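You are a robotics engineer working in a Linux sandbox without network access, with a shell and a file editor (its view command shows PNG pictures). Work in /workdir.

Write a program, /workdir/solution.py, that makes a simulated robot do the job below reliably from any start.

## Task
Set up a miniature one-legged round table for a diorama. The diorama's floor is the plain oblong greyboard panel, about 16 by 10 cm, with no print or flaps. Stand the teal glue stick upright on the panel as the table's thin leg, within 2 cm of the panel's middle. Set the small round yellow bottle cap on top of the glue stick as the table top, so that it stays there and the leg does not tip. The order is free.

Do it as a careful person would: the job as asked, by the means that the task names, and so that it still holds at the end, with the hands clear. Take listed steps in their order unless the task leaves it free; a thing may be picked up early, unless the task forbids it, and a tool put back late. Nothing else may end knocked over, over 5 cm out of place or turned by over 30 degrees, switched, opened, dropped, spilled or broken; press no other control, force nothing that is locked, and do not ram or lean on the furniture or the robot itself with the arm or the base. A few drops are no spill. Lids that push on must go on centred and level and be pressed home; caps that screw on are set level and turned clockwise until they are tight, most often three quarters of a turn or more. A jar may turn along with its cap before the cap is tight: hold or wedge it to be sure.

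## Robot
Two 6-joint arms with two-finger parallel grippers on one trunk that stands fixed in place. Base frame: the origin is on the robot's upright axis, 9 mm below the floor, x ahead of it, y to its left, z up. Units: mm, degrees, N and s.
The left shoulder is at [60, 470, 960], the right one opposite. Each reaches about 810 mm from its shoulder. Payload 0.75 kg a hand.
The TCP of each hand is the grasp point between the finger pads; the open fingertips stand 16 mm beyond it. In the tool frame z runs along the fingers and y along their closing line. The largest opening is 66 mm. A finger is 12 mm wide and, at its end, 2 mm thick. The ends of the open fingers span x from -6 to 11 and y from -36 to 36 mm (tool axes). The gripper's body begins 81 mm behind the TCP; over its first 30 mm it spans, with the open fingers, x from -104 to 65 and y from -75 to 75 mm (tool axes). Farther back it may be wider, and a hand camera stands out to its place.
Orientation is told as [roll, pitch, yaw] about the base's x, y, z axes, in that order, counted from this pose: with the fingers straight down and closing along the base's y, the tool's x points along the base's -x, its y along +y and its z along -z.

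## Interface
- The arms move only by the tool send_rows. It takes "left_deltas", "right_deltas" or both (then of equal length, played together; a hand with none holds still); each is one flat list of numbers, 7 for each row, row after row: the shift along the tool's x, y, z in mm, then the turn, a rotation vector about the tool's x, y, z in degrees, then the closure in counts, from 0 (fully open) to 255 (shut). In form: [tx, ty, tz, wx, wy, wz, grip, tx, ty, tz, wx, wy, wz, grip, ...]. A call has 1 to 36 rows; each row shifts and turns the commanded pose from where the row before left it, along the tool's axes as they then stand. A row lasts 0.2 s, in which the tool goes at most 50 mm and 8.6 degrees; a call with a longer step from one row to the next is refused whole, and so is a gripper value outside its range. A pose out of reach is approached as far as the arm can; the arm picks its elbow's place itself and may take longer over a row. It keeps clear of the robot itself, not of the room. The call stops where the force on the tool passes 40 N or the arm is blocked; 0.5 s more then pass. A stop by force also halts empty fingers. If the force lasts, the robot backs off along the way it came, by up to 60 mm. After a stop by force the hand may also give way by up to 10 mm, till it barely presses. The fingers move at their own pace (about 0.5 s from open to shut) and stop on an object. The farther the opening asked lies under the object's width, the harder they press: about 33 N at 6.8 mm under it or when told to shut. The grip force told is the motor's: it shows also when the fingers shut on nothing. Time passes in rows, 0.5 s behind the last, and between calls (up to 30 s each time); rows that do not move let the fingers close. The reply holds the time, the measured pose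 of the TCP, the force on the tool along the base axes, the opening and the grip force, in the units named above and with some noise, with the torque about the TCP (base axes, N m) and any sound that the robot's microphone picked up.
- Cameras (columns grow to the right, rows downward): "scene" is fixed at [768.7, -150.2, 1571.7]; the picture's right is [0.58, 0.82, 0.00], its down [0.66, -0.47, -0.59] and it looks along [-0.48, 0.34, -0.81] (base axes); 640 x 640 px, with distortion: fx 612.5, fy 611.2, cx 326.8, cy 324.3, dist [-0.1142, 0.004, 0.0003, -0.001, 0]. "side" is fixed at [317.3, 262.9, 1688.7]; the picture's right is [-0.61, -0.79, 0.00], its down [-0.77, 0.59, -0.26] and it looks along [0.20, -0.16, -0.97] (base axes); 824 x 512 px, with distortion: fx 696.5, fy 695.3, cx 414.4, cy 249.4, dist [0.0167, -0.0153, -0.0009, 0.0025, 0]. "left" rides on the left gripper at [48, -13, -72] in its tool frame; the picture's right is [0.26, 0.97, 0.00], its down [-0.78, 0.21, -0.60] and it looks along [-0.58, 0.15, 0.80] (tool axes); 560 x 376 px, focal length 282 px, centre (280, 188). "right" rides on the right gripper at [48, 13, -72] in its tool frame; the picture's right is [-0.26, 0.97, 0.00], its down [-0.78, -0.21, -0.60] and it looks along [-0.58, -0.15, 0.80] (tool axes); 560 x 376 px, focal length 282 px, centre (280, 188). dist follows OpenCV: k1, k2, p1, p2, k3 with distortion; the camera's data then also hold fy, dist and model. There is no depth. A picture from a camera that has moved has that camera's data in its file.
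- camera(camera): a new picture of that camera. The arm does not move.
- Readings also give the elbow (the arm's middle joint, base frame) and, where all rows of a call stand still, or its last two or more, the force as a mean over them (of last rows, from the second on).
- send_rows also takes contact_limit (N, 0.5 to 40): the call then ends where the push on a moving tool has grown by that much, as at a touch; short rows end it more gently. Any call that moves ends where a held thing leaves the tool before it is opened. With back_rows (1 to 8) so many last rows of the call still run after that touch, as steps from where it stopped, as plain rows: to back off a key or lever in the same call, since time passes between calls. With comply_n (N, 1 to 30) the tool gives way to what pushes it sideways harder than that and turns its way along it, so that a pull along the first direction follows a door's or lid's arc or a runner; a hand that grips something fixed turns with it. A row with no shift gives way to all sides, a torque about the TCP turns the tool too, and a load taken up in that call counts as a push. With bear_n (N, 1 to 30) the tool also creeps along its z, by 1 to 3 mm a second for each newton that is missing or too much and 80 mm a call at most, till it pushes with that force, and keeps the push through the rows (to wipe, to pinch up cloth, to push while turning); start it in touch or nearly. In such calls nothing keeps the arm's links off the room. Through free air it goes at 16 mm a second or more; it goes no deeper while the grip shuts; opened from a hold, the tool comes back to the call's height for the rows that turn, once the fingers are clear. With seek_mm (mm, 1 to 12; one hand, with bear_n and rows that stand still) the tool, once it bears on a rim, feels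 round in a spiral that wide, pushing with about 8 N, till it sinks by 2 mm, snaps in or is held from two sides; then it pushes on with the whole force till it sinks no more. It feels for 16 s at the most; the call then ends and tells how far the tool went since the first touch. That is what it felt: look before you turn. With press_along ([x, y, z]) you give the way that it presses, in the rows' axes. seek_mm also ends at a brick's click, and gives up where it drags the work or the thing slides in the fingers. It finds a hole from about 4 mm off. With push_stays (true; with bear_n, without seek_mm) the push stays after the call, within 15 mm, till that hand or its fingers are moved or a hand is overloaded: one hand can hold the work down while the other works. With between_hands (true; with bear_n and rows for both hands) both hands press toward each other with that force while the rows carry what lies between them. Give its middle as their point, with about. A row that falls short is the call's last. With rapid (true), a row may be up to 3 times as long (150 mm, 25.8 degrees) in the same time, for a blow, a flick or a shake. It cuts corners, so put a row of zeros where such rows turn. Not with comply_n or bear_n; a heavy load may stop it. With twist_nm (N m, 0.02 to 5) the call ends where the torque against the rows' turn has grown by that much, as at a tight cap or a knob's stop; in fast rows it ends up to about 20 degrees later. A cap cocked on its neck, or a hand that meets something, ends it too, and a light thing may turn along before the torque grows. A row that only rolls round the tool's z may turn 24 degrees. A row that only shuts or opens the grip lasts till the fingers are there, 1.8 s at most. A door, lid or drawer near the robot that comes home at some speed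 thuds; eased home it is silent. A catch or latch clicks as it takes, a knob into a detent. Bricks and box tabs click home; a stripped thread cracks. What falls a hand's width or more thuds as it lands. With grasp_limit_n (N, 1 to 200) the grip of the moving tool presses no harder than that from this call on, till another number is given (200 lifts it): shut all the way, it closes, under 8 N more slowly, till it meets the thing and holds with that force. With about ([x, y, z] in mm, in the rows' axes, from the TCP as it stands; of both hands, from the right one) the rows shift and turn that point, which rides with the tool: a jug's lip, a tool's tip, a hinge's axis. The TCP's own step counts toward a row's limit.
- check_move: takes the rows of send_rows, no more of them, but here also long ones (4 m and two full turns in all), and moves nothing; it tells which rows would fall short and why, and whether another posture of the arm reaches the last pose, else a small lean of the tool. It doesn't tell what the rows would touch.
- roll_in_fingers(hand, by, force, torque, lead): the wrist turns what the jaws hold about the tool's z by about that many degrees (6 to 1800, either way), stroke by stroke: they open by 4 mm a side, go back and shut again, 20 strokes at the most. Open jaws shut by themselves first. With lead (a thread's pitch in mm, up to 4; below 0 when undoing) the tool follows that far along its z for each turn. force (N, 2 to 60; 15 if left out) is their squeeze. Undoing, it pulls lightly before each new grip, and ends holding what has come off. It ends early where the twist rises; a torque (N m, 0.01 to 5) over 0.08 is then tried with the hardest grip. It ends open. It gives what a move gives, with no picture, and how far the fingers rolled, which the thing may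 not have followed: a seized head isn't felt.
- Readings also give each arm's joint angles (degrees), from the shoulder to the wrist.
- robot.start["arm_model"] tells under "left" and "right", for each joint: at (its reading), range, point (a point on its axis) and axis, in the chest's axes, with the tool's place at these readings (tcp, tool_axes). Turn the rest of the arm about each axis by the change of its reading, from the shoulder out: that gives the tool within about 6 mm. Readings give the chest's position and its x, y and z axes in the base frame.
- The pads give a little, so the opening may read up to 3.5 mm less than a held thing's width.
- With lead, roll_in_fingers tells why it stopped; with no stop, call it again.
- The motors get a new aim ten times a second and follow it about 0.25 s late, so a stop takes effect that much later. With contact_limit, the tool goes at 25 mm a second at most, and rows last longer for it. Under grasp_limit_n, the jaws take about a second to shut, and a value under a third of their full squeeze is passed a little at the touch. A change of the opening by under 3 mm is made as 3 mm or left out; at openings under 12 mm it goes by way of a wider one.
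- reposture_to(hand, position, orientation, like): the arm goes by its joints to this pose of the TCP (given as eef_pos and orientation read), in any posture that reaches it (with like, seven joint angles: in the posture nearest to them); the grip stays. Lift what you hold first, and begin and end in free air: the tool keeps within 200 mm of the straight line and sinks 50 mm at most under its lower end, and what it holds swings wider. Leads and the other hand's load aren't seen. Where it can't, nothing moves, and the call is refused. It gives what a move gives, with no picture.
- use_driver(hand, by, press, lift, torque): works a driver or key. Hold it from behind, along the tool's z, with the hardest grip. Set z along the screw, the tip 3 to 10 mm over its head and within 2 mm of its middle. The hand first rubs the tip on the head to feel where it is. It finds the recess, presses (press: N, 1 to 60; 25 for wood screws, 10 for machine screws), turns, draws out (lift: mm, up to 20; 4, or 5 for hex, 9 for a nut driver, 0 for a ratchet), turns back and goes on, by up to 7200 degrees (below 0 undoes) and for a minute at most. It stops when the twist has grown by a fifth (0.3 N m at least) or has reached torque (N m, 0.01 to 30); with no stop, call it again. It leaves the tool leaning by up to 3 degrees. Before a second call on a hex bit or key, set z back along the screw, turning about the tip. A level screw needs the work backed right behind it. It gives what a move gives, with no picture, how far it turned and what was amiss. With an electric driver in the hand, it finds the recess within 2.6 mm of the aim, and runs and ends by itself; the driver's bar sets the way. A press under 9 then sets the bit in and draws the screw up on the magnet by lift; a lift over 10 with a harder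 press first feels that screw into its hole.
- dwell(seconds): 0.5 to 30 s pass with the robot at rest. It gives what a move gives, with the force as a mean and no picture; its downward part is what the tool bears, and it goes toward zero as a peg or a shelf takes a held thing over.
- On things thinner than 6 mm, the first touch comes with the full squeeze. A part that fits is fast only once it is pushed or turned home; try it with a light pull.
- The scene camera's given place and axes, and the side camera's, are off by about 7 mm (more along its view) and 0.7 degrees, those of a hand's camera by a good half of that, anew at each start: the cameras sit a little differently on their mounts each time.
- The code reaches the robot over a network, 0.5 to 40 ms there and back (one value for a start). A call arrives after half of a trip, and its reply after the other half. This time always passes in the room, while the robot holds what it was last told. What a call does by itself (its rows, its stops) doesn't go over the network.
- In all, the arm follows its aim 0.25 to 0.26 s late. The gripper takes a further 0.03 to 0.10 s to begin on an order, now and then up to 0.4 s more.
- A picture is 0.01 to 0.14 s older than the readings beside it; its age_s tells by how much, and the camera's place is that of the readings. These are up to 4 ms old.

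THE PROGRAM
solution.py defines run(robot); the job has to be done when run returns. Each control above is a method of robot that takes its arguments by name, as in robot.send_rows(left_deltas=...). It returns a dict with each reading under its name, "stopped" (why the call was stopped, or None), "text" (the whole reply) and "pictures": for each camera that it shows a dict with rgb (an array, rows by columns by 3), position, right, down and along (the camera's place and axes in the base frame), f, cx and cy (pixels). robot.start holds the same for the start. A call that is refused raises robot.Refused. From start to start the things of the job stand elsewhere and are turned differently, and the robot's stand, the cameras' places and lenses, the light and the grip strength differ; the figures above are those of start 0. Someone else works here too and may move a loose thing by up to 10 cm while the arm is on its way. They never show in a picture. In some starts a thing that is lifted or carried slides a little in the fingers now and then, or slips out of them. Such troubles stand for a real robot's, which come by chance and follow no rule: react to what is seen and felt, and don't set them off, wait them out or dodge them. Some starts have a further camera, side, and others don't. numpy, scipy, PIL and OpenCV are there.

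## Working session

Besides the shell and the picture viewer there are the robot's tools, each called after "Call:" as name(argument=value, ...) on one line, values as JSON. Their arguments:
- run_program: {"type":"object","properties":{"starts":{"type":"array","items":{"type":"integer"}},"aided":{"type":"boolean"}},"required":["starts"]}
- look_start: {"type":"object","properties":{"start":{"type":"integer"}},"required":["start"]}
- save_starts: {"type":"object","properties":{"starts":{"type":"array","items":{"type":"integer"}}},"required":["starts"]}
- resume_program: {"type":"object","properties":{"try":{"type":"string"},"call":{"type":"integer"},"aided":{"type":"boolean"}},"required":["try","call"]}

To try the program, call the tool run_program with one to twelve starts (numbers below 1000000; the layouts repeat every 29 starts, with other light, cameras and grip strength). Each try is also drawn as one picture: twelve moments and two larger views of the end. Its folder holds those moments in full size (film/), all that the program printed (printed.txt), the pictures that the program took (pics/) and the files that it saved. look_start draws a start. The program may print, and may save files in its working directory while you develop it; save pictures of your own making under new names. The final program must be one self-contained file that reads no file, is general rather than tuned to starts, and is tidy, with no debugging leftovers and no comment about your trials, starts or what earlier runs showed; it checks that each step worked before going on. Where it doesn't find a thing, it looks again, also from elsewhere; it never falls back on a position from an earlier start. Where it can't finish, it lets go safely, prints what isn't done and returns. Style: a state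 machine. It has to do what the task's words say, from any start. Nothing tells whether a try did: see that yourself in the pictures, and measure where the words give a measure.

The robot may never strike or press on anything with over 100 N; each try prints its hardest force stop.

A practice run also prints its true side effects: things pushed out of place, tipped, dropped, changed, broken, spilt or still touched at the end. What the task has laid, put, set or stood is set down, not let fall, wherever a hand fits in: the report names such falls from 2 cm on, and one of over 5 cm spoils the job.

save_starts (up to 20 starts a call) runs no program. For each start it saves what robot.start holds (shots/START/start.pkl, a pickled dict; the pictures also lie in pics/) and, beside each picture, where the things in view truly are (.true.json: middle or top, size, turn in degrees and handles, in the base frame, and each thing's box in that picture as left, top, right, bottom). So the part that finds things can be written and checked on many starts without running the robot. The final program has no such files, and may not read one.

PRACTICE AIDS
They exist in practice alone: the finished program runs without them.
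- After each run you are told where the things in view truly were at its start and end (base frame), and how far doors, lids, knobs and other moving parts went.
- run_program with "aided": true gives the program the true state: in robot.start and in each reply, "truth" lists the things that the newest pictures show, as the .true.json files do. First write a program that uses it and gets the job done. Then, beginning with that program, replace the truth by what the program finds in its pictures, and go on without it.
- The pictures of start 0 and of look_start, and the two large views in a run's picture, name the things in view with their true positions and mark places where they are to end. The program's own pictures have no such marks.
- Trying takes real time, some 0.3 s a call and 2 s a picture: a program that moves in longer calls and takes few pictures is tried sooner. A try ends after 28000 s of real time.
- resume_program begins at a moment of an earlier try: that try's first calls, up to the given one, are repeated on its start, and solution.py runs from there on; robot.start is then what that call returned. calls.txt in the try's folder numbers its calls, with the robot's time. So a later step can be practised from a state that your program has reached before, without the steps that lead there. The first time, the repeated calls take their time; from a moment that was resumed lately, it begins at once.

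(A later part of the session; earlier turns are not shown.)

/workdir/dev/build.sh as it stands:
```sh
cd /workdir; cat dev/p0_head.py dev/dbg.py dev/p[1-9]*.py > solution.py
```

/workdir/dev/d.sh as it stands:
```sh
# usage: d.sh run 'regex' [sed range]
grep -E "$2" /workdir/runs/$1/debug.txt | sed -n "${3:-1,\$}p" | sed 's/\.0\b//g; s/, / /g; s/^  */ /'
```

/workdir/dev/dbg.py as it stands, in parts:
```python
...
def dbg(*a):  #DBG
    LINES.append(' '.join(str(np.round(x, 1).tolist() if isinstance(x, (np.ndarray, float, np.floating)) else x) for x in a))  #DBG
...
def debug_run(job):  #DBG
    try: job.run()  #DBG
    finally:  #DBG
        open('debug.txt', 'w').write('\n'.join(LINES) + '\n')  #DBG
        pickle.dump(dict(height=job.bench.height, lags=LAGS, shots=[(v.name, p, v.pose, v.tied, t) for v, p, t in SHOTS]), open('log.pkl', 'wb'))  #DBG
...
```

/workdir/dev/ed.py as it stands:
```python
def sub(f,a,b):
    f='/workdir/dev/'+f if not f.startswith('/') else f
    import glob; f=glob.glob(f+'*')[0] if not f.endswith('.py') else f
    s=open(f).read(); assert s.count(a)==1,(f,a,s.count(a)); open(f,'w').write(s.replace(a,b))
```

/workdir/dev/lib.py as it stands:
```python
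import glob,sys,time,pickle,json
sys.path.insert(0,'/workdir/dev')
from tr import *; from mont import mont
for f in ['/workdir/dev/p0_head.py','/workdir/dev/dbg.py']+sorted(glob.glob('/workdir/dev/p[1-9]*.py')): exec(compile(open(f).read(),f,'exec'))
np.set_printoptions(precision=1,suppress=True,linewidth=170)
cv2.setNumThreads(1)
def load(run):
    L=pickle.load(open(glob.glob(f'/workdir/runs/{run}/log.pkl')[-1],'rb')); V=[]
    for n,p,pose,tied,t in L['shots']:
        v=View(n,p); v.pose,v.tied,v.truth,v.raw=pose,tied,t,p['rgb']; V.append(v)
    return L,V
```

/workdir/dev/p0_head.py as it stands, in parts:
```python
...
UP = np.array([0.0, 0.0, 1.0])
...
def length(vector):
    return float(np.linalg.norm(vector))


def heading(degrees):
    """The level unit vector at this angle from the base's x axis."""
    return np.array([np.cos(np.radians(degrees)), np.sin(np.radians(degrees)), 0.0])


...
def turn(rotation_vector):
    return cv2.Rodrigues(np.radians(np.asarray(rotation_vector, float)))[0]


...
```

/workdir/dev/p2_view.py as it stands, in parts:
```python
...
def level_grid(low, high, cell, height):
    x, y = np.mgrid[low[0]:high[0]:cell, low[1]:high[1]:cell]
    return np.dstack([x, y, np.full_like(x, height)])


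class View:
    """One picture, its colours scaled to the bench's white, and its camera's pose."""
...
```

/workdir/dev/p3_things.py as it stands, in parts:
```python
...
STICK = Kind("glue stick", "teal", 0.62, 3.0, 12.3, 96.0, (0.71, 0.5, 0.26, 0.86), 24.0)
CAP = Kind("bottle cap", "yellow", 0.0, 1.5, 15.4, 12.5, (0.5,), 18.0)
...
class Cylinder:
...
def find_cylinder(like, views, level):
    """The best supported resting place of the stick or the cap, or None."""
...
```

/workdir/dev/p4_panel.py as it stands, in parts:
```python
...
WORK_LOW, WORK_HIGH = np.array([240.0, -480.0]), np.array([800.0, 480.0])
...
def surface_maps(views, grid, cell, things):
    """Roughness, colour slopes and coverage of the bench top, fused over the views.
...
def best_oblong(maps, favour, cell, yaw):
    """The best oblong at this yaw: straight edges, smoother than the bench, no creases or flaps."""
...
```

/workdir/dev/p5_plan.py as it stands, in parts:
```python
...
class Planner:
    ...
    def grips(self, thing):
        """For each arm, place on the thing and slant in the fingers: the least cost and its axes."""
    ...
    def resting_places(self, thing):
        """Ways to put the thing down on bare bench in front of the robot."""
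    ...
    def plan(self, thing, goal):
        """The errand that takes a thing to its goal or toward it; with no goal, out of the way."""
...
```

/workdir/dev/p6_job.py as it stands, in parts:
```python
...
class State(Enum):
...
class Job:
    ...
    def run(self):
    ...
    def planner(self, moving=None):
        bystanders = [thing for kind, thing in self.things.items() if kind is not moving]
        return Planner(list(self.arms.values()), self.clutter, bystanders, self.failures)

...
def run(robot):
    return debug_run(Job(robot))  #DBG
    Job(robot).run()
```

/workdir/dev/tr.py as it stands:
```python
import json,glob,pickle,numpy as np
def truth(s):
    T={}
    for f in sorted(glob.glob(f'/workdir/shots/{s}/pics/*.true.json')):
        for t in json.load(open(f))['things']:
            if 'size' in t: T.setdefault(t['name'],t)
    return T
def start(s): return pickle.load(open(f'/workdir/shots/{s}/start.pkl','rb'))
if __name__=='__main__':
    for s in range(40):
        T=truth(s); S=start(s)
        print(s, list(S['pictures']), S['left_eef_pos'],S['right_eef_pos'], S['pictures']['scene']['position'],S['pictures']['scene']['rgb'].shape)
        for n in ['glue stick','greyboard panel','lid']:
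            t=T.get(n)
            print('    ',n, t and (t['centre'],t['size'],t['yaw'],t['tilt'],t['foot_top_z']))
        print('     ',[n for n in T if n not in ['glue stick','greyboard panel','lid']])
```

View /workdir/v/a.png

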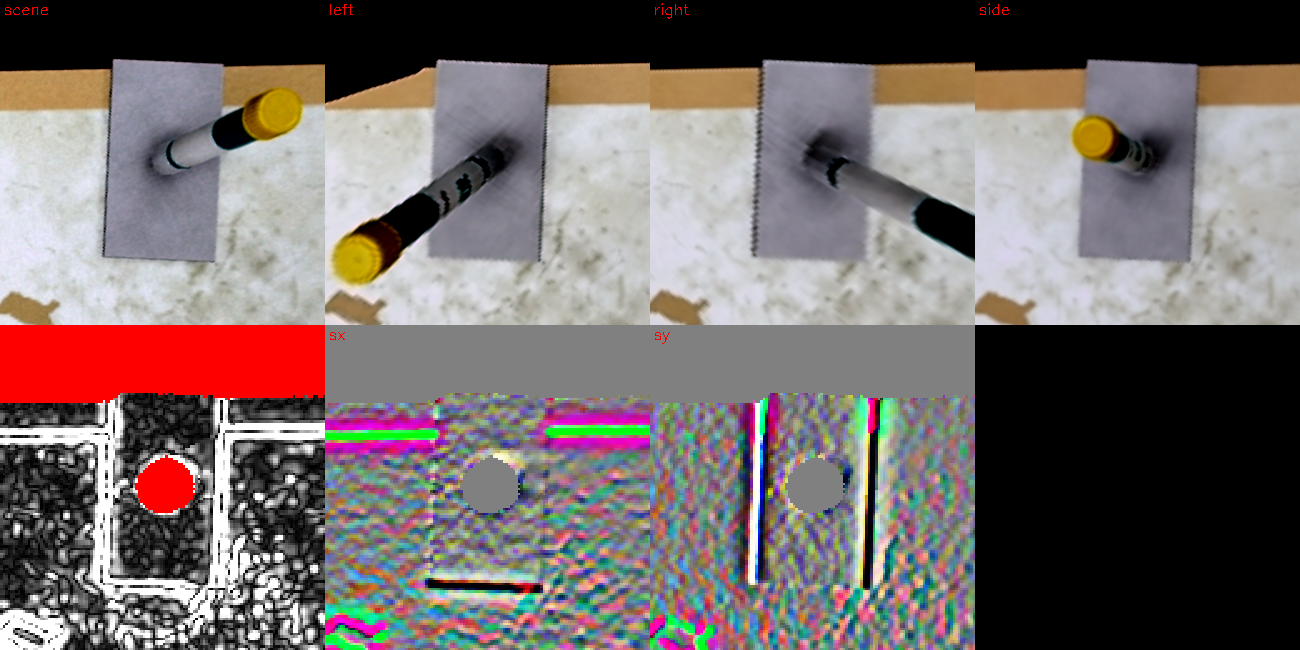

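```bash
cd /workdir/dev && export OMP_NUM_THREADS=1 && pkill -f MemAvailable; cat > pan6.py <<'E'
# caches maps of unaided runs; truth = the run's own median panel
from lib import *
import re
out=[]
for f in sorted(glob.glob('/workdir/runs/02[2-9]*/log.pkl'))[int(sys.argv[1])::2]:
    r=f.split('/')[3]; L=pickle.load(open(f,'rb')); S=L['shots']; h=L['height']; T=open(f.replace('log.pkl','debug.txt')).read().split('\n')
    P=[(eval(m[1]),float(m[2])) for l in T if (m:=re.match(r'\s*panel (\[.*?\]) (\S+)',l))]
    c=np.median([p[0] for p in P],axis=0); yaw=P[-1][1]
    ends=[i for i,s in enumerate(S) if s[0]=='side' and i>=7]
    looks=[i for i in ends if S[i][4]['tag']=='LOOK' and S[i-4][4]['tag']!='LOOK']
    al=[i for i in ends if S[i][4]['tag']=='ALIGN']
    for i in sorted(set(looks[:1]+looks[-2:]+al)):
        V=[]
        for n,p,pose,tied,_ in S[i-3:i+1]:
            v=View(n,p); v.pose=pose
            if tied: V.append(v)
        tag=S[i][4]['tag']
        k=max(k for k,l in enumerate(T) if re.match(r'\s*view (%d|%d) '%(i-1,i-2),l))
        l=next(l for l in T[k:] if re.match(r'\s*(held|stick) ',l))
        m=re.search(r'(\[[^\[]*?\]) tilt (\S+) d (\S+) h (\S+)',l)
        if not m: continue
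        st=Cylinder(STICK,np.array(eval(m[1])),UP,float(m[3])/2,float(m[4]))
        if tag=='ALIGN' and (st.height<50 or float(m[2])>30): continue
        if float(m[2])>30: st=find_cylinder(st,V,h)
        grid=level_grid(WORK_LOW,WORK_HIGH,2.,h+1)
        maps=[np.float32(surface_maps(W,grid,2.,[st] if st else [])) for W in (V,[v for v in V if v.name!='side'])]
        out.append((r[9:]+tag[0],*map(np.float16,maps),dict(centre=np.r_[c,h+1],yaw=yaw)))
        d=np.linalg.norm(grid[...,:2]-c,axis=2); s=r[9:]+tag[0]
        for mp in maps:
            a=max((best_oblong(mp,np.float32(10*(d<12)),2.,yaw+y) for y in (-1,0,1)),key=lambda r:r[0])
            b=max((best_oblong(mp,np.float32(10*(d>16)+(640-grid[...,0]).clip(max=0)/250),2.,y) for y in range(0,180,3)),key=lambda r:r[0])
            s+=f" {a[0]-10:.2f}/{b[0]-10:.2f}@{length(b[2]+WORK_LOW-c):.0f}"
        print(s.replace('0.','.'),end=' | ',flush=True)
pickle.dump(out,open(f'/tmp/maps{int(sys.argv[1])+2}.pkl','wb'))
E
(python pan6.py 0 > /tmp/p0.txt 2>&1 & python pan6.py 1 > /tmp/p1.txt 2>&1; wait); cat /tmp/p0.txt /tmp/p1.txt
```

```text
112L .71/.17@7 .76/.16@9 | 112A -.05/-.20@133 -.02/-.25@133 | 112L .28/-.12@138 .38/-.11@139 | 112L .20/-.16@135 .30/-.16@136 | 115L .62/.03@8 .70/.10@8 | 115A .08/-.49@366 .09/-.48@162 | 115L .38/-.36@372 .55/-.39@8 | 115L .47/-.39@8 .49/-.34@9 | 124L .94/-.06@8 .98/-.08@8 | 124A -.08/-.42@415 -.30/-.53@166 | 124L .31/-.41@8 .40/-.33@149 | 124L .26/-.52@9 .32/-.47@9 | 145L 1.08/.38@7 1.15/.45@7 | 145A .34/-.15@566 .14/.30@431 | 145L .61/.10@7 .53/.25@426 | 145L .57/.11@7 .53/.09@388 | 148L .74/.17@7 .76/.23@8 | 148A .00/-.31@9 -.09/-.38@8 | 148L .37/-.19@8 .47/-.04@8 | 148L .28/-.26@8 .49/-.16@8 | 157L .89/.22@9 .74/.15@9 | 157A .23/-.34@554 .23/-.40@10 | 157L .24/-.28@7 .35/-.22@6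 | 157L .19/-.20@554 .22/-.24@10 | 151L .68/-.12@6 .53/-.19@7 | 151A .09/-.62@6 .09/-.63@6 | 151L .31/-.36@8 .25/-.41@7 | 151L .20/-.46@8 .21/-.44@8 | 154L .82/.01@7 .74/-.06@7 | 154A .41/-.34@8 .40/-.31@8 | 154L .21/-.48@8 .17/-.54@175 | 154L .26/-.39@6 .20/-.56@174 | 156L .99/.16@10 1.01/.25@9 | 156A .18/-.39@10 .19/-.34@13 | 156L .58/-.23@9 .56/-.15@8 | 156L .36/-.23@11 .53/-.08@5 | 159L .75/-.25@5 .63/-.24@6 | 159A -.15/-.53@475 -.02/-.58@8 | 159L .05/-.61@235 -.00/-.56@236 | 159L -.06/-.51@601 -.24/-.61@235 | 161L 1.02/-.06@9 .88/-.24@6 | 161A .22/-.48@8 .13/-.53@226 | 161L .22/-.57@226 .25/-.45@8 | 161L .19/-.52@354 .11/-.52@8 | 163L .72/-.07@8 .66/.12@7 | 163A -.27/-.70@119 -.20/-.63@219 | 163A -.05/-.65@140 -.03/-.55@7 | 163L .18/-.45@140 .13/-.34@140 | 163L .14/-.51@111 .15/-.43@111 | 113L .57/-.17@464 .67/-.26@9 | 113A .17/-.47@336 -.06/-.37@109 | 113L -.02/-.39@464 .04/-.49@102 | 113L -.12/-.32@457 .03/-.41@149 | 120L 1.15/.10@5 1.04/-.07@8 | 120A .47/-.30@7 .35/-.41@382 | 120L .71/-.24@5 .63/-.46@383 | 120L .69/-.26@9 .61/-.41@9 | 136L .84/-.11@5 .85/-.15@6 | 136A .19/-.31@8 .17/-.30@8 | 136L .32/-.39@5 .30/-.40@7 | 136L .27/-.40@427 .25/-.41@427 | 146L .93/-.00@12 .74/-.23@11 | 146A .00/-.52@163 .06/-.51@128 | 146A .04/-.48@163 .08/-.56@144 | 146L .51/-.53@11 .53/-.49@132 | 146L .53/-.55@140 .31/-.49@135 | 150L .99/-.05@4 .89/-.10@4 | 150A .14/-.44@8 .08/-.40@8 | 150L .32/-.49@7 .25/-.52@461 | 150L .26/-.49@334 .16/-.51@336 | 147L .77/.13@7 .61/-.01@9 | 147A -.30/-.65@197 -.26/-.64@7 | 147L .41/-.08@6 .28/-.27@6 | 147L .23/-.12@7 .18/-.26@7 | 152L .48/.39@6 .42/.27@6 | 152A -.12/-.07@132 -.13/-.09@133 | 152L -.07/-.17@125 -.03/-.18@6 | 152L -.19/-.28@127 -.14/-.24@6 | 155L .92/.01@7 .71/-.15@4 | 155A -.03/-.36@8 -.15/-.37@390 | 155L .27/-.25@7 .21/-.35@132 |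 155L .24/-.24@7 .15/-.32@133 | 158L 1.09/.37@7 1.19/.56@4 | 158A .40/-.19@8 .52/-.12@6 | 158L .44/-.13@4 .63/.09@5 | 158L .30/-.08@7 .45/.00@5 | 160L 1.08/.19@9 1.18/.21@10 | 160A .23/-.25@531 .24/-.54@407 | 160L .66/-.25@544 .63/-.26@9 | 160L .46/-.24@514 .54/-.32@10 | 162L .75/-.05@7 .65/-.11@5 | 162A .41/-.42@4 .38/-.42@4 | 162L .10/-.50@328 .24/-.45@5 | 162L -.01/-.51@5 .14/-.52@5 | 
```

```bash
cd /workdir/dev && export OMP_NUM_THREADS=1 && cat > pan7.py <<'E'
from lib import *
import lib
E=[];n=0
for k in sys.argv[1:]:
  for name,m,m2,T in pickle.load(open(f'/tmp/maps{k}.pkl','rb')):
    for mm in (m,m2):
      grid=level_grid(WORK_LOW,WORK_HIGH,2.,800); d=np.linalg.norm((grid-T['centre'])[...,:2],axis=2); mm=np.float32(mm); f=np.float32(10*(d<50))
      best=lambda ys:max((best_oblong(mm,f,2.,y) for y in ys),key=lambda r:r[0])
      y=best(round(T['yaw']/3)*3+np.arange(-6,7,3))[1]; me,y,mid,half=best(y+np.arange(-2,3))
      e=(mid+WORK_LOW-T['centre'][:2])@turn([0,0,T['yaw']])[:2,:2]; n+=1
      if length(e)>4: E.append('%s %s %d %s'%(name,e.round().astype(int),y-T['yaw'],(half*2).astype(int)))
print(n,' | '.join(E))
E
(python pan7.py 2 > /tmp/p0.txt 2>&1 & python pan7.py 3 > /tmp/p1.txt 2>&1; wait); cat /tmp/p0.txt /tmp/p1.txt
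```

```text
98 
90 113A [1 5] 2 [156  92] | 147L [3 5] 0 [160  88] | 152L [6 0] 1 [160  92] | 152L [6 0] 1 [160  92]
```

```bash
cd /workdir && export OMP_NUM_THREADS=1 && python - <<'E'
import sys; sys.path.insert(0,'dev')
from ed import sub
sub('p4','[0.3, 0, 0, -0.3]','[0.4, 0, 0, -0.3]')
E
grep -H "left the tool\|not in the fingers" runs/*/printed.txt | cut -c1-130; ls runs | wc -l; ls runs | cut -c1-3 | uniq -c | tr '\n' ' '; sh dev/d.sh 024_start152 '.' 1,60 | grep -v -E 'view|mount' | cut -c1-170 | sed -n 12,36p; sed -n 20,36p runs/024_start152/calls.txt | tr '\n' ';'
```

```text
runs/010_start59/printed.txt:Setback in CARRY: the left arm was stopped (stopped in row 6 (left hand): the held thing left the too
runs/016_start59/printed.txt:Setback in CARRY: the left arm was stopped (stopped in row 9 (left hand): the held thing left the too
runs/016_start59/printed.txt:Setback in SEAT_CAP: the right arm was stopped (stopped in row 6 (right hand): the held thing left th
runs/020_start69/printed.txt:Setback in CARRY: the left arm was stopped (stopped in row 12 (left hand): the held thing left the to
runs/020_start69/printed.txt:Setback in CARRY: the left arm was stopped (stopped in row 9 (left hand): the held thing left the too
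runs/020_start74/printed.txt:Setback in CARRY: the left arm was stopped (stopped in row 8 (left hand): the held thing left the too
runs/020_start78/printed.txt:Setback in GRASP: the bottle cap is not in the fingers
runs/020_start78/printed.txt:Setback in GRASP: the bottle cap is not in the fingers
runs/020_start78/printed.txt:Setback in GRASP: the bottle cap is not in the fingers
runs/022_start112/printed.txt:Setback in GRASP: the left arm was stopped (stopped in row 5 (left hand): the held thing left the to
runs/022_start112/printed.txt:Setback in GRASP: the left arm was stopped (stopped in row 5 (left hand): the held thing left the to
runs/022_start124/printed.txt:Setback in GRASP: the right arm was stopped (stopped in row 5 (right hand): the held thing left the 
runs/022_start136/printed.txt:Setback in CARRY: the left arm was stopped (stopped in row 23 (left hand): the held thing left the t
runs/023_start152/printed.txt:Setback in CARRY: the left arm was stopped (stopped in row 13 (left hand): the held thing left the t
runs/024_start152/printed.txt:Setback in CARRY: the left arm was stopped (stopped in row 11 (left hand): the held thing left the t
82
      1 003       1 004       1 005       1 006       1 007       9 008       2 009       4 010       1 011       1 012       1 013       1 014       3 015       3 016       1 017       1 018       6 019       8 020       6 021       6 022      12 023      12 024  move left [290 320 1107.5] miss [-0.5 0.4 -0.6] [-0 0.2 0.1] F 5.5 q [-25 -13 94 -11 86 31]
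 route lift 0 0 0
 move right [290 -320 1107.5] miss [-0.3 -0.6 -1] [0.1 -0 -0.1] F 14 q [21 -14 96 14 85 -45]
 direct 2.4 0
 plan glue stick 2.4 left -60@0.71 1.1 to ([451 72 850] 0) True
APPROACH 9 s 219 MB
 route lift 0 0 0
 move left [479.5 253.1 888.9] miss [0.7 0.9 1.1] [0.3 0.1 -0.1] F 12.4 q [-30 27 97 22 32 -41]
 close [543 243.1 809.7] tilt 90 d 24.6 h 101.5 sup [0.7 1 0 0.8 1]
 move left [503.7 249.2 846.8] miss [0.8 0.4 0.5] [0.2 0.2 0] F 12.6 q [-30 36 93 24 28 -43]
 close [543.3 243.1 809.7] tilt 90 d 24.5 h 102 sup [0.7 1 0 0.8 1 1]
GRASP 11 s 219 MB
 move left [514.1 247.6 828.8] miss [1.4 1.2 -0.9] [0 0.1 0.2] F 13.4 q [-29 39 91 26 26 -45]
 move left [519.8 246.7 818.8] miss [0.2 -0 -0.1] [-0 0.1 -0] F 12.2 q [-29 41 90 26 26 -45]
 gripped 24.5 [0.7 0 0.1]
 in hand [-15.4 0.1 18.7] [543.2 243.8 810.2] tilt 90 d 24.5 h 102 sup [0.6]
 move left [520.7 247.3 846.7] miss [-0.3 -0.5 -1.4] [0.1 0 0.1] F 8.9 q [-29 38 89 23 29 -41]
CARRY 11 s 219 MB
 route lift 6.4 0 0
STOP clock: 37.9
left_eef_pos: [502.5 199.8 866.3]
left_orientation: [-12 -6.5 23.7]
left_ft_force: [0.5 0.8 -1]
left_ft_torque: [-0.2 -0.19 0.02]
left_finger_gap: 0
20 34.7 s send_rows;21 37.9 s send_rows;22 38.6 s send_rows;23 40.4 s send_rows;24 41.4 s reposture_to;25 42.1 s send_rows;26 43.4 s send_rows;27 44.2 s reposture_to;28 48.1 s send_rows;29 48.1 s camera;30 48.2 s camera;31 49.6 s camera;32 50.9 s camera;33 62.4 s send_rows;34 66.9 s send_rows;35 67.0 s camera;36 67.0 s camera;
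```

View /workdir/runs/024_start152/film.png

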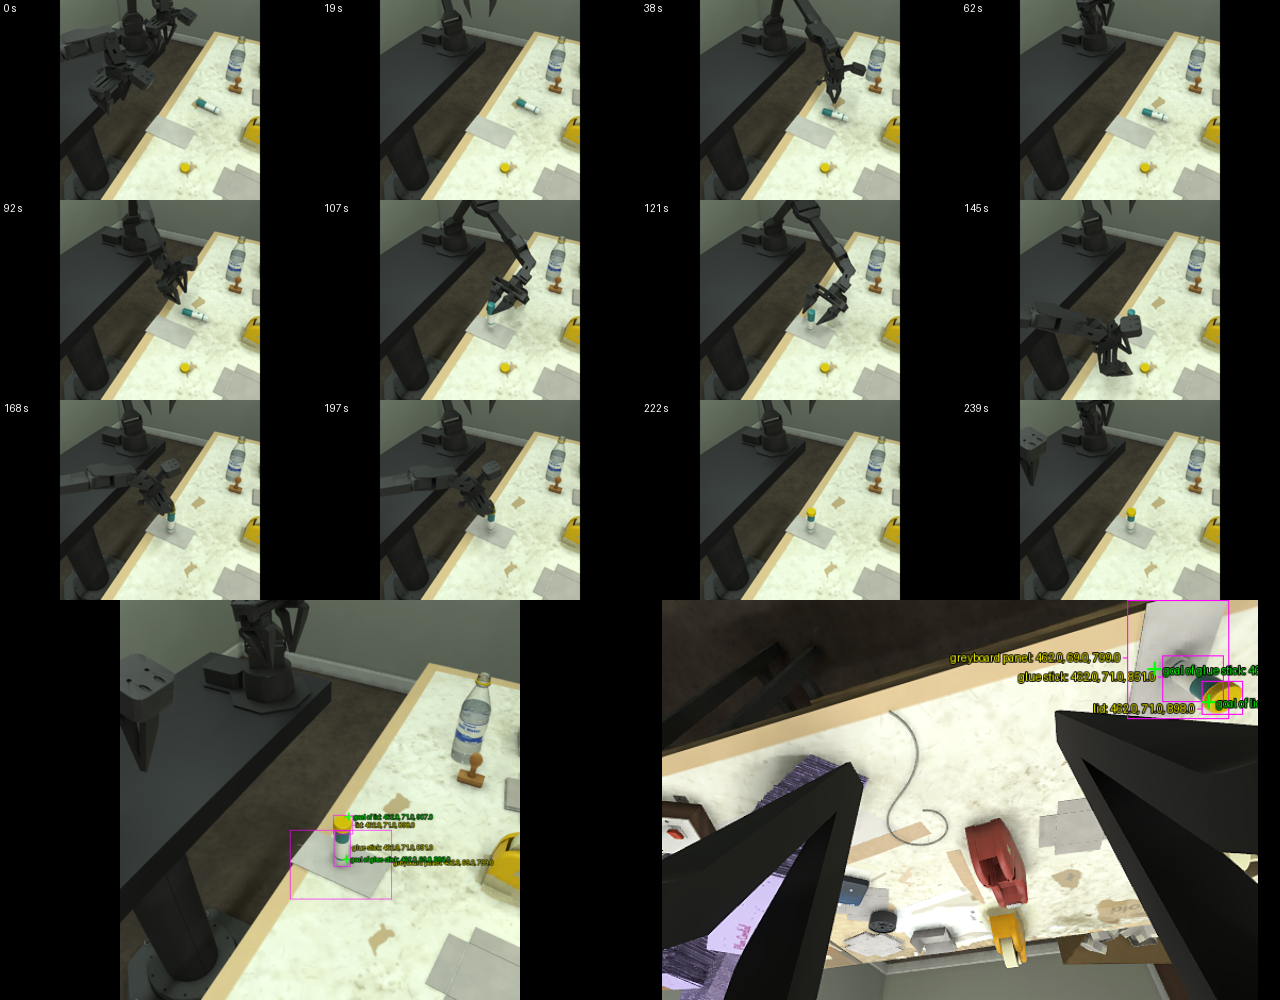

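```bash
cd /workdir && export OMP_NUM_THREADS=1 && cp dev/dbg.py bak/dbg_plain.py && python - <<'E'
import sys; sys.path.insert(0,'dev')
from ed import sub
sub('dbg.py','''    try: job.run()  #DBG
''','''    import os, re  #DBG
    n = int((re.findall(r'start(\\d+)', os.getcwd()) or [0])[-1]); mode = n // 2900; dbg('MODE', os.getcwd(), mode); once = []  #DBG
    if mode == 1:  #DBG
        seat = job.seat_cap  #DBG
        def spoiled():  #DBG
            if not once: once.append(1); job.balks = 70 + n % 30  #DBG
            return seat()  #DBG
        job.seat_cap = spoiled  #DBG
    if mode == 2: job.cameras.remove('side')  #DBG
    if mode == 3:  #DBG
        align = job.align  #DBG
        job.align = lambda: State.GIVE_UP if job.held.kind is (CAP if n % 2 else STICK) else align()  #DBG
    if mode == 4:  #DBG
        decide = job.decide  #DBG
        def edged():  #DBG
            state = decide()  #DBG
            if state is State.APPROACH and job.errand.thing.kind is CAP and not once:  #DBG
                once.append(1); cap, P = job.things[CAP], job.planner(CAP); here, axes = P.grips(cap)  #DBG
                spots = [p for p in P.resting_places(cap) if 450 < p.middle[0] < 560 and length(p.middle - cap.middle) < 200]  #DBG
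                goals = [replace(p, middle=p.middle + UP * (cap.radius - cap.height / 2), axis=heading(a)) for p in spots for a in ((300, 60, 0, 280, 80) if n % 2 else (120, 180, 240))]  #DBG
                goal = min(goals, key=lambda g: (here + P.grips(g)[0]).min()); P.DETOUR_COST = 999  #DBG
                job.errand = replace(P.plan(cap, goal), final=False)  #DBG
            return state  #DBG
        job.decide = edged  #DBG
    try: job.run()  #DBG
''')
E
sh dev/build.sh; python -c "import solution"
```

```text
(no output)
```

Call:
run_program(starts=[2902,2903,2914,2918,5802,5809,8702,8703,11602,11603])

```text
start 2902: the program ran to its end; ended at 992 s after 628 calls; force stops 0; side effects: none; picture: runs/025_start2902/film.png
truly, at the start (base frame, mm): glue stick middle [473.0, 64.0, 853.0], turned -87.0 degrees; greyboard panel middle [485.0, -80.0, 807.0], turned 47.0 degrees; lid middle [554.0, -273.0, 812.0], turned 84.0 degrees; grey cord middle [550.0, -388.0, 808.0]; lot stamp middle [661.0, 168.0, 843.0], turned 174.0 degrees; water bottle middle [666.0, 268.0, 912.0], turned 45.0 degrees; blank wall middle [690.0, -175.0, 806.0], turned to 0.0 degrees (shut 0.0, open 90.0); blank wall middle [740.0, -253.0, 806.0], turned to 0.0 degrees (shut 0.0, open 90.0); greyboard blank middle [754.0, -189.0, 806.0], turned 78.0 degrees
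truly, at the end (base frame, mm): glue stick middle [489.0, -83.0, 855.0], turned -61.0 degrees; greyboard panel middle [486.0, -80.0, 807.0], turned 47.0 degrees; lid middle [489.0, -82.0, 909.0], turned 170.0 degrees; grey cord middle [550.0, -388.0, 808.0]; water bottle middle [666.0, 268.0, 912.0], turned 45.0 degrees
truly, parts that move: blank wall turns from 0 (shut) to 90 (open) degrees: 0 at the start, 0 to 0 on the way, 0 at the end; blank wall turns from 0 (shut) to 90 (open) degrees: 0 at the start, 0 to 0 on the way, 0 at the end; blank wall turns from 0 (shut) to 90 (open) degrees: 0 at the start, 0 to 0 on the way, 0 at the end; tape roll turns from 0 (shut) to 360 (open) degrees: 0 at the start, 0 to 0 on the way, 0 at the end; blank wall turns from 0 (shut) to 90 (open) degrees: 0 at the start, 0 to 0 on the way, 0 at the end; blank wall turns from 0 (shut) to 90 (open) degrees: 0 at the start, 0 to 0 on the way, 0 at the end; blank wall turns from 0 (shut) to 90 (open) degrees: 0 at the start, 0 to 0 on the way, 0 at the end; blank wall turns from 0 (shut) to 90 (open) degrees: 0 at the start, 0 to 0 on the way, 0 at the end
Setback in GRASP: the bottle cap is not in the fingers
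Setback in APPROACH: the bottle cap is not seen where it was
Setback in APPROACH: the bottle cap is not seen where it was
Setback in GRASP: the bottle cap is not in the fingers
Done: the stick stands 4 mm from the panel's middle with the cap on top.

start 2903: the program ran to its end; ended at 140 s after 88 calls; force stops 0; side effects: none; picture: runs/025_start2903/film.png
truly, at the start (base frame, mm): glue stick middle [610.0, 80.0, 846.0], turned -67.0 degrees; greyboard panel middle [429.0, -76.0, 801.0], turned 58.0 degrees; lid middle [535.0, -267.0, 806.0], turned 89.0 degrees; grey cord middle [559.0, -366.0, 802.0]; blank wall middle [662.0, -139.0, 801.0], turned to 0.0 degrees (shut 0.0, open 90.0)
truly, at the end (base frame, mm): glue stick middle [429.0, -76.0, 848.0], turned -86.0 degrees; greyboard panel middle [429.0, -76.0, 801.0], turned 58.0 degrees; lid middle [428.0, -76.0, 890.0], turned 140.0 degrees; water bottle middle [592.0, 312.0, 906.0], turned -144.0 degrees; grey cord middle [559.0, -366.0, 802.0]; lot stamp middle [605.0, 182.0, 837.0], turned 179.0 degrees
truly, parts that move: blank wall turns from 0 (shut) to 90 (open) degrees: 0 at the start, 0 to 0 on the way, 0 at the end; tape roll turns from 0 (shut) to 360 (open) degrees: 0 at the start, 0 to 0 on the way, 0 at the end; blank wall turns from 0 (shut) to 90 (open) degrees: 0 at the start, 0 to 0 on the way, 0 at the end; blank wall turns from 0 (shut) to 90 (open) degrees: 0 at the start, 0 to 0 on the way, 0 at the end; blank wall turns from 0 (shut) to 90 (open) degrees: 0 at the start, 0 to 0 on the way, 0 at the end; blank wall turns from 0 (shut) to 90 (open) degrees: 0 at the start, 0 to 0 on the way, 0 at the end; blank wall turns from 0 (shut)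 to 90 (open) degrees: 0 at the start, 0 to 0 on the way, 0 at the end; blank wall turns from 0 (shut) to 90 (open) degrees: 0 at the start, 0 to 0 on the way, 0 at the end
Done: the stick stands 0 mm from the panel's middle with the cap on top.

start 2914: the program ran to its end; ended at 367 s after 361 calls; force stops 0; side effects: none; picture: runs/025_start2914/film.png
truly, at the start (base frame, mm): glue stick middle [445.0, 305.0, 853.0], turned -148.0 degrees; greyboard panel middle [452.0, 167.0, 808.0], turned -113.0 degrees; lid middle [543.0, -21.0, 813.0], turned 93.0 degrees; lot stamp middle [582.0, 431.0, 844.0], turned -177.0 degrees; water bottle middle [546.0, 695.0, 913.0], turned 110.0 degrees; blank wall middle [670.0, -73.0, 808.0], turned to 0.0 degrees (shut 0.0, open 90.0); blank wall middle [682.0, 368.0, 812.0], turned to 0.0 degrees (shut 0.0, open 90.0); blank wall middle [681.0, 367.0, 811.0], turned to 0.0 degrees (shut 0.0, open 90.0); blank wall middle [681.0, 362.0, 809.0], turned to 0.0 degrees (shut 0.0, open 90.0); blank wall middle [679.0, 362.0, 808.0], turned to 0.0 degrees (shut 0.0, open 90.0); blank wall middle [740.0, -11.0, 808.0], turned to 0.0 degrees (shut 0.0, open 90.0); greyboard blank middle [736.0, -77.0, 808.0], turned 87.0 degrees; blank wall middle [732.0, -143.0, 808.0], turned to 0.0 degrees (shut 0.0, open 90.0); tape roll middle [754.0, 135.0, 879.0], turned to 0.0 degrees (shut 0.0, open 360.0)
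truly, at the end (base frame, mm): glue stick middle [452.0, 166.0, 855.0], turned -169.0 degrees; greyboard panel middle [453.0, 167.0, 808.0], turned -113.0 degrees; lid middle [452.0, 166.0, 907.0], turned -76.0 degrees; lot stamp middle [582.0, 431.0, 844.0], turned -177.0 degrees; grey cord middle [574.0, -361.0, 809.0]
truly, parts that move: blank wall turns from 0 (shut) to 90 (open) degrees: 0 at the start, 0 to 0 on the way, 0 at the end; blank wall turns from 0 (shut) to 90 (open) degrees: 0 at the start, 0 to 0 on the way, 0 at the end; blank wall turns from 0 (shut) to 90 (open) degrees: 0 at the start, 0 to 0 on the way, 0 at the end; blank wall turns from 0 (shut) to 90 (open) degrees: 0 at the start, 0 to 0 on the way, 0 at the end; blank wall turns from 0 (shut) to 90 (open) degrees: 0 at the start, 0 to 0 on the way, 0 at the end; blank wall turns from 0 (shut) to 90 (open) degrees: 0 at the start, 0 to 0 on the way, 0 at the end; blank wall turns from 0 (shut) to 90 (open) degrees: 0 at the start, 0 to 0 on the way, 0 at the end; tape roll turns from 0 (shut) to 360 (open) degrees: 0 at the start, 0 to 0 on the way, 0 at the end
Done: the stick stands 1 mm from the panel's middle with the cap on top.

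start 2918: the program ran to its end; ended at 319 s after 270 calls; force stops 0; side effects: none; picture: runs/025_start2918/film.png
truly, at the start (base frame, mm): glue stick middle [526.0, 61.0, 839.0], turned 117.0 degrees; greyboard panel middle [567.0, -76.0, 794.0], turned 164.0 degrees; lid middle [554.0, -175.0, 800.0], turned 84.0 degrees; water bottle middle [638.0, 549.0, 900.0], turned -12.0 degrees; grey cord middle [567.0, -436.0, 795.0]; blank wall middle [681.0, -163.0, 794.0], turned to 0.0 degrees (shut 0.0, open 90.0); blank wall middle [731.0, -241.0, 794.0], turned to 0.0 degrees (shut 0.0, open 90.0); greyboard blank middle [745.0, -177.0, 794.0], turned 78.0 degrees; blank wall middle [760.0, -112.0, 794.0], turned to 0.0 degrees (shut 0.0, open 90.0)
truly, at the end (base frame, mm): glue stick middle [565.0, -75.0, 841.0], turned 123.0 degrees; greyboard panel middle [566.0, -76.0, 794.0], turned 164.0 degrees; lid middle [567.0, -73.0, 893.0], turned -129.0 degrees; grey cord middle [567.0, -436.0, 795.0]
truly, parts that move: blank wall turns from 0 (shut) to 90 (open) degrees: 0 at the start, 0 to 0 on the way, 0 at the end; blank wall turns from 0 (shut) to 90 (open) degrees: 0 at the start, 0 to 0 on the way, 0 at the end; blank wall turns from 0 (shut) to 90 (open) degrees: 0 at the start, 0 to 0 on the way, 0 at the end; blank wall turns from 0 (shut) to 90 (open) degrees: 0 at the start, 0 to 0 on the way, 0 at the end; tape roll turns from 0 (shut) to 360 (open) degrees: 0 at the start, 0 to 0 on the way, 0 at the end; blank wall turns from 0 (shut) to 90 (open) degrees: 0 at the start, 0 to 0 on the way, 0 at the end; blank wall turns from 0 (shut) to 90 (open) degrees: 0 at the start, 0 to 0 on the way, 0 at the end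; blank wall turns from 0 (shut) to 90 (open) degrees: 0 at the start, 0 to 0 on the way, 0 at the end
Done: the stick stands 2 mm from the panel's middle with the cap on top.

start 5802: the program ran to its end; ended at 223 s after 148 calls; force stops 0; side effects: none; picture: runs/025_start5802/film.png
truly, at the start (base frame, mm): glue stick middle [473.0, 64.0, 853.0], turned -87.0 degrees; greyboard panel middle [485.0, -80.0, 807.0], turned 47.0 degrees; lid middle [554.0, -273.0, 812.0], turned 84.0 degrees; grey cord middle [550.0, -388.0, 808.0]; blank wall middle [690.0, -175.0, 806.0], turned to 0.0 degrees (shut 0.0, open 90.0)
truly, at the end (base frame, mm): glue stick middle [498.0, -84.0, 855.0], turned -173.0 degrees; greyboard panel middle [485.0, -80.0, 807.0], turned 47.0 degrees; lid middle [499.0, -83.0, 900.0], turned 117.0 degrees
truly, parts that move: blank wall turns from 0 (shut) to 90 (open) degrees: 0 at the start, 0 to 0 on the way, 0 at the end; blank wall turns from 0 (shut) to 90 (open) degrees: 0 at the start, 0 to 0 on the way, 0 at the end; tape roll turns from 0 (shut) to 360 (open) degrees: 0 at the start, 0 to 0 on the way, 0 at the end; blank wall turns from 0 (shut) to 90 (open) degrees: 0 at the start, 0 to 0 on the way, 0 at the end; blank wall turns from 0 (shut) to 90 (open) degrees: 0 at the start, 0 to 0 on the way, 0 at the end; blank wall turns from 0 (shut) to 90 (open) degrees: 0 at the start, 0 to 0 on the way, 0 at the end; blank wall turns from 0 (shut) to 90 (open) degrees: 0 at the start, 0 to 0 on the way, 0 at the end; blank wall turns from 0 (shut) to 90 (open) degrees: 0 at the start, 0 to 0 on the way, 0 at the end
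Done: the stick stands 12 mm from the panel's middle with the cap on top.

start 5809: the program ran to its end; ended at 168 s after 105 calls; force stops 0; side effects: none; picture: runs/025_start5809/film.png
truly, at the start (base frame, mm): glue stick middle [483.0, 226.0, 810.0], turned -177.0 degrees; greyboard panel middle [437.0, 56.0, 798.0], turned -21.0 degrees; lid middle [518.0, -107.0, 804.0], turned 85.0 degrees; water bottle middle [472.0, 456.0, 904.0], turned 168.0 degrees; lot stamp middle [620.0, 335.0, 835.0], turned 175.0 degrees; blank wall middle [638.0, -154.0, 798.0], turned to 0.0 degrees (shut 0.0, open 90.0); blank wall middle [710.0, 275.0, 798.0], turned to 0.0 degrees (shut 0.0, open 90.0); blank wall middle [711.0, 276.0, 800.0], turned to 0.0 degrees (shut 0.0, open 90.0); blank wall middle [712.0, 280.0, 801.0], turned to 0.0 degrees (shut 0.0, open 90.0); blank wall middle [713.0, 281.0, 803.0], turned to 0.0 degrees (shut 0.0, open 90.0); greyboard blank middle [703.0, -167.0, 798.0], turned 79.0 degrees; blank wall middle [690.0, -232.0, 798.0], turned to 0.0 degrees (shut 0.0, open 90.0); grey cord middle [499.0, -442.0, 799.0]; blank wall middle [716.0, -102.0, 798.0], turned to 0.0 degrees (shut 0.0, open 90.0)
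truly, at the end (base frame, mm): glue stick middle [438.0, 59.0, 851.0], turned 43.0 degrees; greyboard panel middle [437.0, 56.0, 798.0], turned -21.0 degrees; lid middle [438.0, 59.0, 899.0], turned 135.0 degrees; water bottle middle [472.0, 456.0, 904.0], turned 168.0 degrees; grey cord middle [499.0, -442.0, 799.0]; lot stamp middle [620.0, 335.0, 835.0], turned 175.0 degrees; long lilac cover middle [484.0, -686.0, 949.0], turned 127.0 degrees; long lilac cover middle [487.0, -695.0, 976.0], turned 127.0 degrees; long lilac cover middle [482.0, -691.0, 957.0], turned 127.0 degrees; long lilac cover middle [485.0, -691.0, 959.0], turned 127.0 degrees; long lilac cover middle [483.0, -685.0, 942.0], turned 127.0 degrees; long lilac cover middle [482.0, -681.0, 933.0], turned 127.0 degrees; long lilac cover middle [483.0, -686.0, 945.0], turned 127.0 degrees; long lilac cover middle [487.0, -695.0, 971.0], turned 127.0 degrees; long lilac cover middle [486.0, -694.0, 966.0], turned 127.0 degrees; long lilac cover middle [481.0, -679.0, 925.0], turned 127.0 degrees
truly, parts that move: blank wall turns from 0 (shut) to 90 (open) degrees: 0 at the start, 0 to 0 on the way, 0 at the end; blank wall turns from 0 (shut) to 90 (open) degrees: 0 at the start, 0 to 0 on the way, 0 at the end; blank wall turns from 0 (shut) to 90 (open) degrees: 0 at the start, 0 to 0 on the way, 0 at the end; blank wall turns from 0 (shut) to 90 (open) degrees: 0 at the start, 0 to 0 on the way, 0 at the end; blank wall turns from 0 (shut) to 90 (open) degrees: 0 at the start, 0 to 0 on the way, 0 at the end; blank wall turns from 0 (shut) to 90 (open) degrees: 0 at the start, 0 to 0 on the way, 0 at the end; blank wall turns from 0 (shut) to 90 (open) degrees: 0 at the start, 0 to 0 on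 the way, 0 at the end; blank wall turns from 0 (shut) to 90 (open) degrees: 0 at the start, 0 to 0 on the way, 0 at the end
Setback in APPROACH: the glue stick is not seen where it was
Done: the stick stands 1 mm from the panel's middle with the cap on top.

start 8702: the program ran to its end; ended at 53 s after 27 calls; force stops 0; side effects: none; picture: runs/025_start8702/film.png
truly, at the start (base frame, mm): glue stick middle [473.0, 64.0, 853.0], turned -87.0 degrees; greyboard panel middle [485.0, -80.0, 807.0], turned 47.0 degrees; lid middle [554.0, -273.0, 812.0], turned 84.0 degrees; grey cord middle [550.0, -388.0, 808.0]; blank wall middle [690.0, -175.0, 806.0], turned to 0.0 degrees (shut 0.0, open 90.0); blank wall middle [740.0, -253.0, 806.0], turned to 0.0 degrees (shut 0.0, open 90.0); greyboard blank middle [754.0, -189.0, 806.0], turned 78.0 degrees; tape dispenser middle [767.0, -367.0, 853.0], turned 0.0 degrees
truly, at the end (base frame, mm): glue stick middle [542.0, -116.0, 853.0], turned -66.0 degrees; greyboard panel middle [485.0, -80.0, 807.0], turned 47.0 degrees; lid middle [554.0, -273.0, 812.0], turned 84.0 degrees; blank wall middle [690.0, -175.0, 806.0], turned to 0.0 degrees (shut 0.0, open 90.0); greyboard blank middle [754.0, -189.0, 806.0], turned 78.0 degrees; blank wall middle [768.0, -124.0, 806.0], turned to 0.0 degrees (shut 0.0, open 90.0); blank wall middle [740.0, -253.0, 806.0], turned to 0.0 degrees (shut 0.0, open 90.0); grey cord middle [550.0, -388.0, 808.0]; tape roll middle [804.0, 18.0, 878.0], turned to 0.0 degrees (shut 0.0, open 360.0); blank wall middle [819.0, -203.0, 806.0], turned to 0.0 degrees (shut 0.0, open 90.0); lot stamp middle [661.0, 168.0, 843.0], turned 174.0 degrees; tape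 dispenser middle [836.0, 14.0, 853.0], turned -8.0 degrees; tape dispenser middle [767.0, -367.0, 853.0], turned 0.0 degrees; tape strip middle [914.0, 3.0, 889.0], turned -8.0 degrees; water bottle middle [666.0, 268.0, 912.0], turned 45.0 degrees
truly, parts that move: blank wall turns from 0 (shut) to 90 (open) degrees: 0 at the start, 0 to 0 on the way, 0 at the end; blank wall turns from 0 (shut) to 90 (open) degrees: 0 at the start, 0 to 0 on the way, 0 at the end; blank wall turns from 0 (shut) to 90 (open) degrees: 0 at the start, 0 to 0 on the way, 0 at the end; tape roll turns from 0 (shut) to 360 (open) degrees: 0 at the start, 0 to 0 on the way, 0 at the end; blank wall turns from 0 (shut) to 90 (open) degrees: 0 at the start, 0 to 0 on the way, 0 at the end; blank wall turns from 0 (shut) to 90 (open) degrees: 0 at the start, 0 to 0 on the way, 0 at the end; blank wall turns from 0 (shut) to 90 (open) degrees: 0 at the start, 0 to 0 on the way, 0 at the end; blank wall turns from 0 (shut) to 90 (open) degrees: 0 at the start, 0 to 0 on the way, 0 at the end
Not done: the stick does not stand at the panel's middle with the cap on it.

start 8703: the program ran to its end; ended at 130 s after 61 calls; force stops 0; side effects: none; picture: runs/025_start8703/film.png
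truly, at the start (base frame, mm): glue stick middle [610.0, 80.0, 846.0], turned -67.0 degrees; greyboard panel middle [430.0, -76.0, 801.0], turned 58.0 degrees; lid middle [535.0, -266.0, 806.0], turned 89.0 degrees; grey cord middle [559.0, -366.0, 802.0]; blank wall middle [662.0, -139.0, 801.0], turned to 0.0 degrees (shut 0.0, open 90.0)
truly, at the end (base frame, mm): glue stick middle [430.0, -76.0, 848.0], turned -97.0 degrees; greyboard panel middle [430.0, -76.0, 801.0], turned 58.0 degrees; lid middle [421.0, -280.0, 806.0], turned 99.0 degrees; grey cord middle [559.0, -366.0, 802.0]; blank wall middle [662.0, -139.0, 801.0], turned to 0.0 degrees (shut 0.0, open 90.0); blank wall middle [720.0, -213.0, 801.0], turned to 0.0 degrees (shut 0.0, open 90.0); water bottle middle [592.0, 312.0, 906.0], turned -144.0 degrees; tape dispenser middle [755.0, -324.0, 847.0], turned 5.0 degrees; greyboard blank middle [728.0, -148.0, 801.0], turned 83.0 degrees; blank wall middle [736.0, -82.0, 801.0], turned to 0.0 degrees (shut 0.0, open 90.0); long lilac cover middle [543.0, -643.0, 839.0], turned 131.0 degrees; long lilac cover middle [542.0, -649.0, 854.0], turned 131.0 degrees; long lilac cover middle [543.0, -648.0, 849.0], turned 131.0 degrees; long lilac cover middle [542.0, -643.0, 834.0], turned 131.0 degrees; long lilac cover middle [541.0, -652.0, 861.0], turned 131.0 degrees; long lilac cover middle [543.0, -643.0, 837.0], turned 131.0 degrees
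truly, parts that move: blank wall turns from 0 (shut) to 90 (open) degrees: 0 at the start, 0 to 0 on the way, 0 at the end; tape roll turns from 0 (shut) to 360 (open) degrees: 0 at the start, 0 to 0 on the way, 0 at the end; blank wall turns from 0 (shut) to 90 (open) degrees: 0 at the start, 0 to 0 on the way, 0 at the end; blank wall turns from 0 (shut) to 90 (open) degrees: 0 at the start, 0 to 0 on the way, 0 at the end; blank wall turns from 0 (shut) to 90 (open) degrees: 0 at the start, 0 to 0 on the way, 0 at the end; blank wall turns from 0 (shut) to 90 (open) degrees: 0 at the start, 0 to 0 on the way, 0 at the end; blank wall turns from 0 (shut) to 90 (open) degrees: 0 at the start, 0 to 0 on the way, 0 at the end; blank wall turns from 0 (shut) to 90 (open) degrees: 0 at the start, 0 to 0 on the way, 0 at the end
Not done: the cap is not set level on the stick.

start 11602: the program ran to its end; ended at 379 s after 209 calls; force stops 0; side effects: long cover tipped; long cover tipped; long cover tipped; long cover tipped; long cover tipped; long cover tipped; picture: runs/025_start11602/film.png
truly, at the start (base frame, mm): glue stick middle [473.0, 64.0, 853.0], turned -87.0 degrees; greyboard panel middle [485.0, -80.0, 807.0], turned 47.0 degrees; lid middle [554.0, -273.0, 812.0], turned 84.0 degrees; lot stamp middle [661.0, 168.0, 843.0], turned 174.0 degrees; water bottle middle [666.0, 268.0, 912.0], turned 45.0 degrees; grey cord middle [550.0, -387.0, 808.0]; blank wall middle [690.0, -175.0, 806.0], turned to 0.0 degrees (shut 0.0, open 90.0)
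truly, at the end (base frame, mm): glue stick middle [487.0, -80.0, 855.0], turned -57.0 degrees; greyboard panel middle [485.0, -80.0, 807.0], turned 47.0 degrees; lid middle [487.0, -81.0, 900.0], turned 25.0 degrees; grey cord middle [550.0, -387.0, 808.0]; water bottle middle [666.0, 268.0, 912.0], turned 45.0 degrees
truly, parts that move: blank wall turns from 0 (shut) to 90 (open) degrees: 0 at the start, 0 to 0 on the way, 0 at the end; blank wall turns from 0 (shut) to 90 (open) degrees: 0 at the start, 0 to 0 on the way, 0 at the end; tape roll turns from 0 (shut) to 360 (open) degrees: 0 at the start, 0 to 0 on the way, 0 at the end; blank wall turns from 0 (shut) to 90 (open) degrees: 0 at the start, 0 to 0 on the way, 0 at the end; blank wall turns from 0 (shut) to 90 (open) degrees: 0 at the start, 0 to 0 on the way, 0 at the end; blank wall turns from 0 (shut) to 90 (open) degrees: 0 at the start, 0 to 0 on the way, 0 at the end; blank wall turns from 0 (shut) to 90 (open) degrees: 0 at the start, 0 to 0 on the way, 0 at the end; blank wall turns from 0 (shut) to 90 (open) degrees: 0 at the start, 0 to 0 on the way, 0 at the end
Setback in GRASP: the bottle cap is not in the fingers
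Done: the stick stands 3 mm from the panel's middle with the cap on top.

start 11603: the program ran to its end; ended at 227 s after 102 calls; force stops 0; side effects: none; picture: runs/025_start11603/film.png
truly, at the start (base frame, mm): glue stick middle [610.0, 80.0, 846.0], turned -67.0 degrees; greyboard panel middle [430.0, -76.0, 801.0], turned 58.0 degrees; lid middle [535.0, -266.0, 806.0], turned 89.0 degrees; lot stamp middle [605.0, 182.0, 837.0], turned 179.0 degrees; water bottle middle [592.0, 312.0, 906.0], turned -144.0 degrees; grey cord middle [559.0, -366.0, 802.0]; blank wall middle [662.0, -139.0, 801.0], turned to 0.0 degrees (shut 0.0, open 90.0)
truly, at the end (base frame, mm): glue stick middle [430.0, -77.0, 848.0], turned -85.0 degrees; greyboard panel middle [430.0, -76.0, 801.0], turned 58.0 degrees; lid middle [496.0, -116.0, 816.0], turned 9.0 degrees; water bottle middle [592.0, 312.0, 906.0], turned -144.0 degrees; grey cord middle [559.0, -366.0, 802.0]; lot stamp middle [605.0, 182.0, 837.0], turned 179.0 degrees
truly, parts that move: blank wall turns from 0 (shut) to 90 (open) degrees: 0 at the start, 0 to 0 on the way, 0 at the end; tape roll turns from 0 (shut) to 360 (open) degrees: 0 at the start, 0 to 0 on the way, 0 at the end; blank wall turns from 0 (shut) to 90 (open) degrees: 0 at the start, 0 to 0 on the way, 0 at the end; blank wall turns from 0 (shut) to 90 (open) degrees: 0 at the start, 0 to 0 on the way, 0 at the end; blank wall turns from 0 (shut) to 90 (open) degrees: 0 at the start, 0 to 0 on the way, 0 at the end; blank wall turns from 0 (shut) to 90 (open) degrees: 0 at the start, 0 to 0 on the way, 0 at the end; blank wall turns from 0 (shut) to 90 (open) degrees: 0 at the start, 0 to 0 on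 the way, 0 at the end; blank wall turns from 0 (shut) to 90 (open) degrees: 0 at the start, 0 to 0 on the way, 0 at the end
Not done: the cap is not set level on the stick.
```

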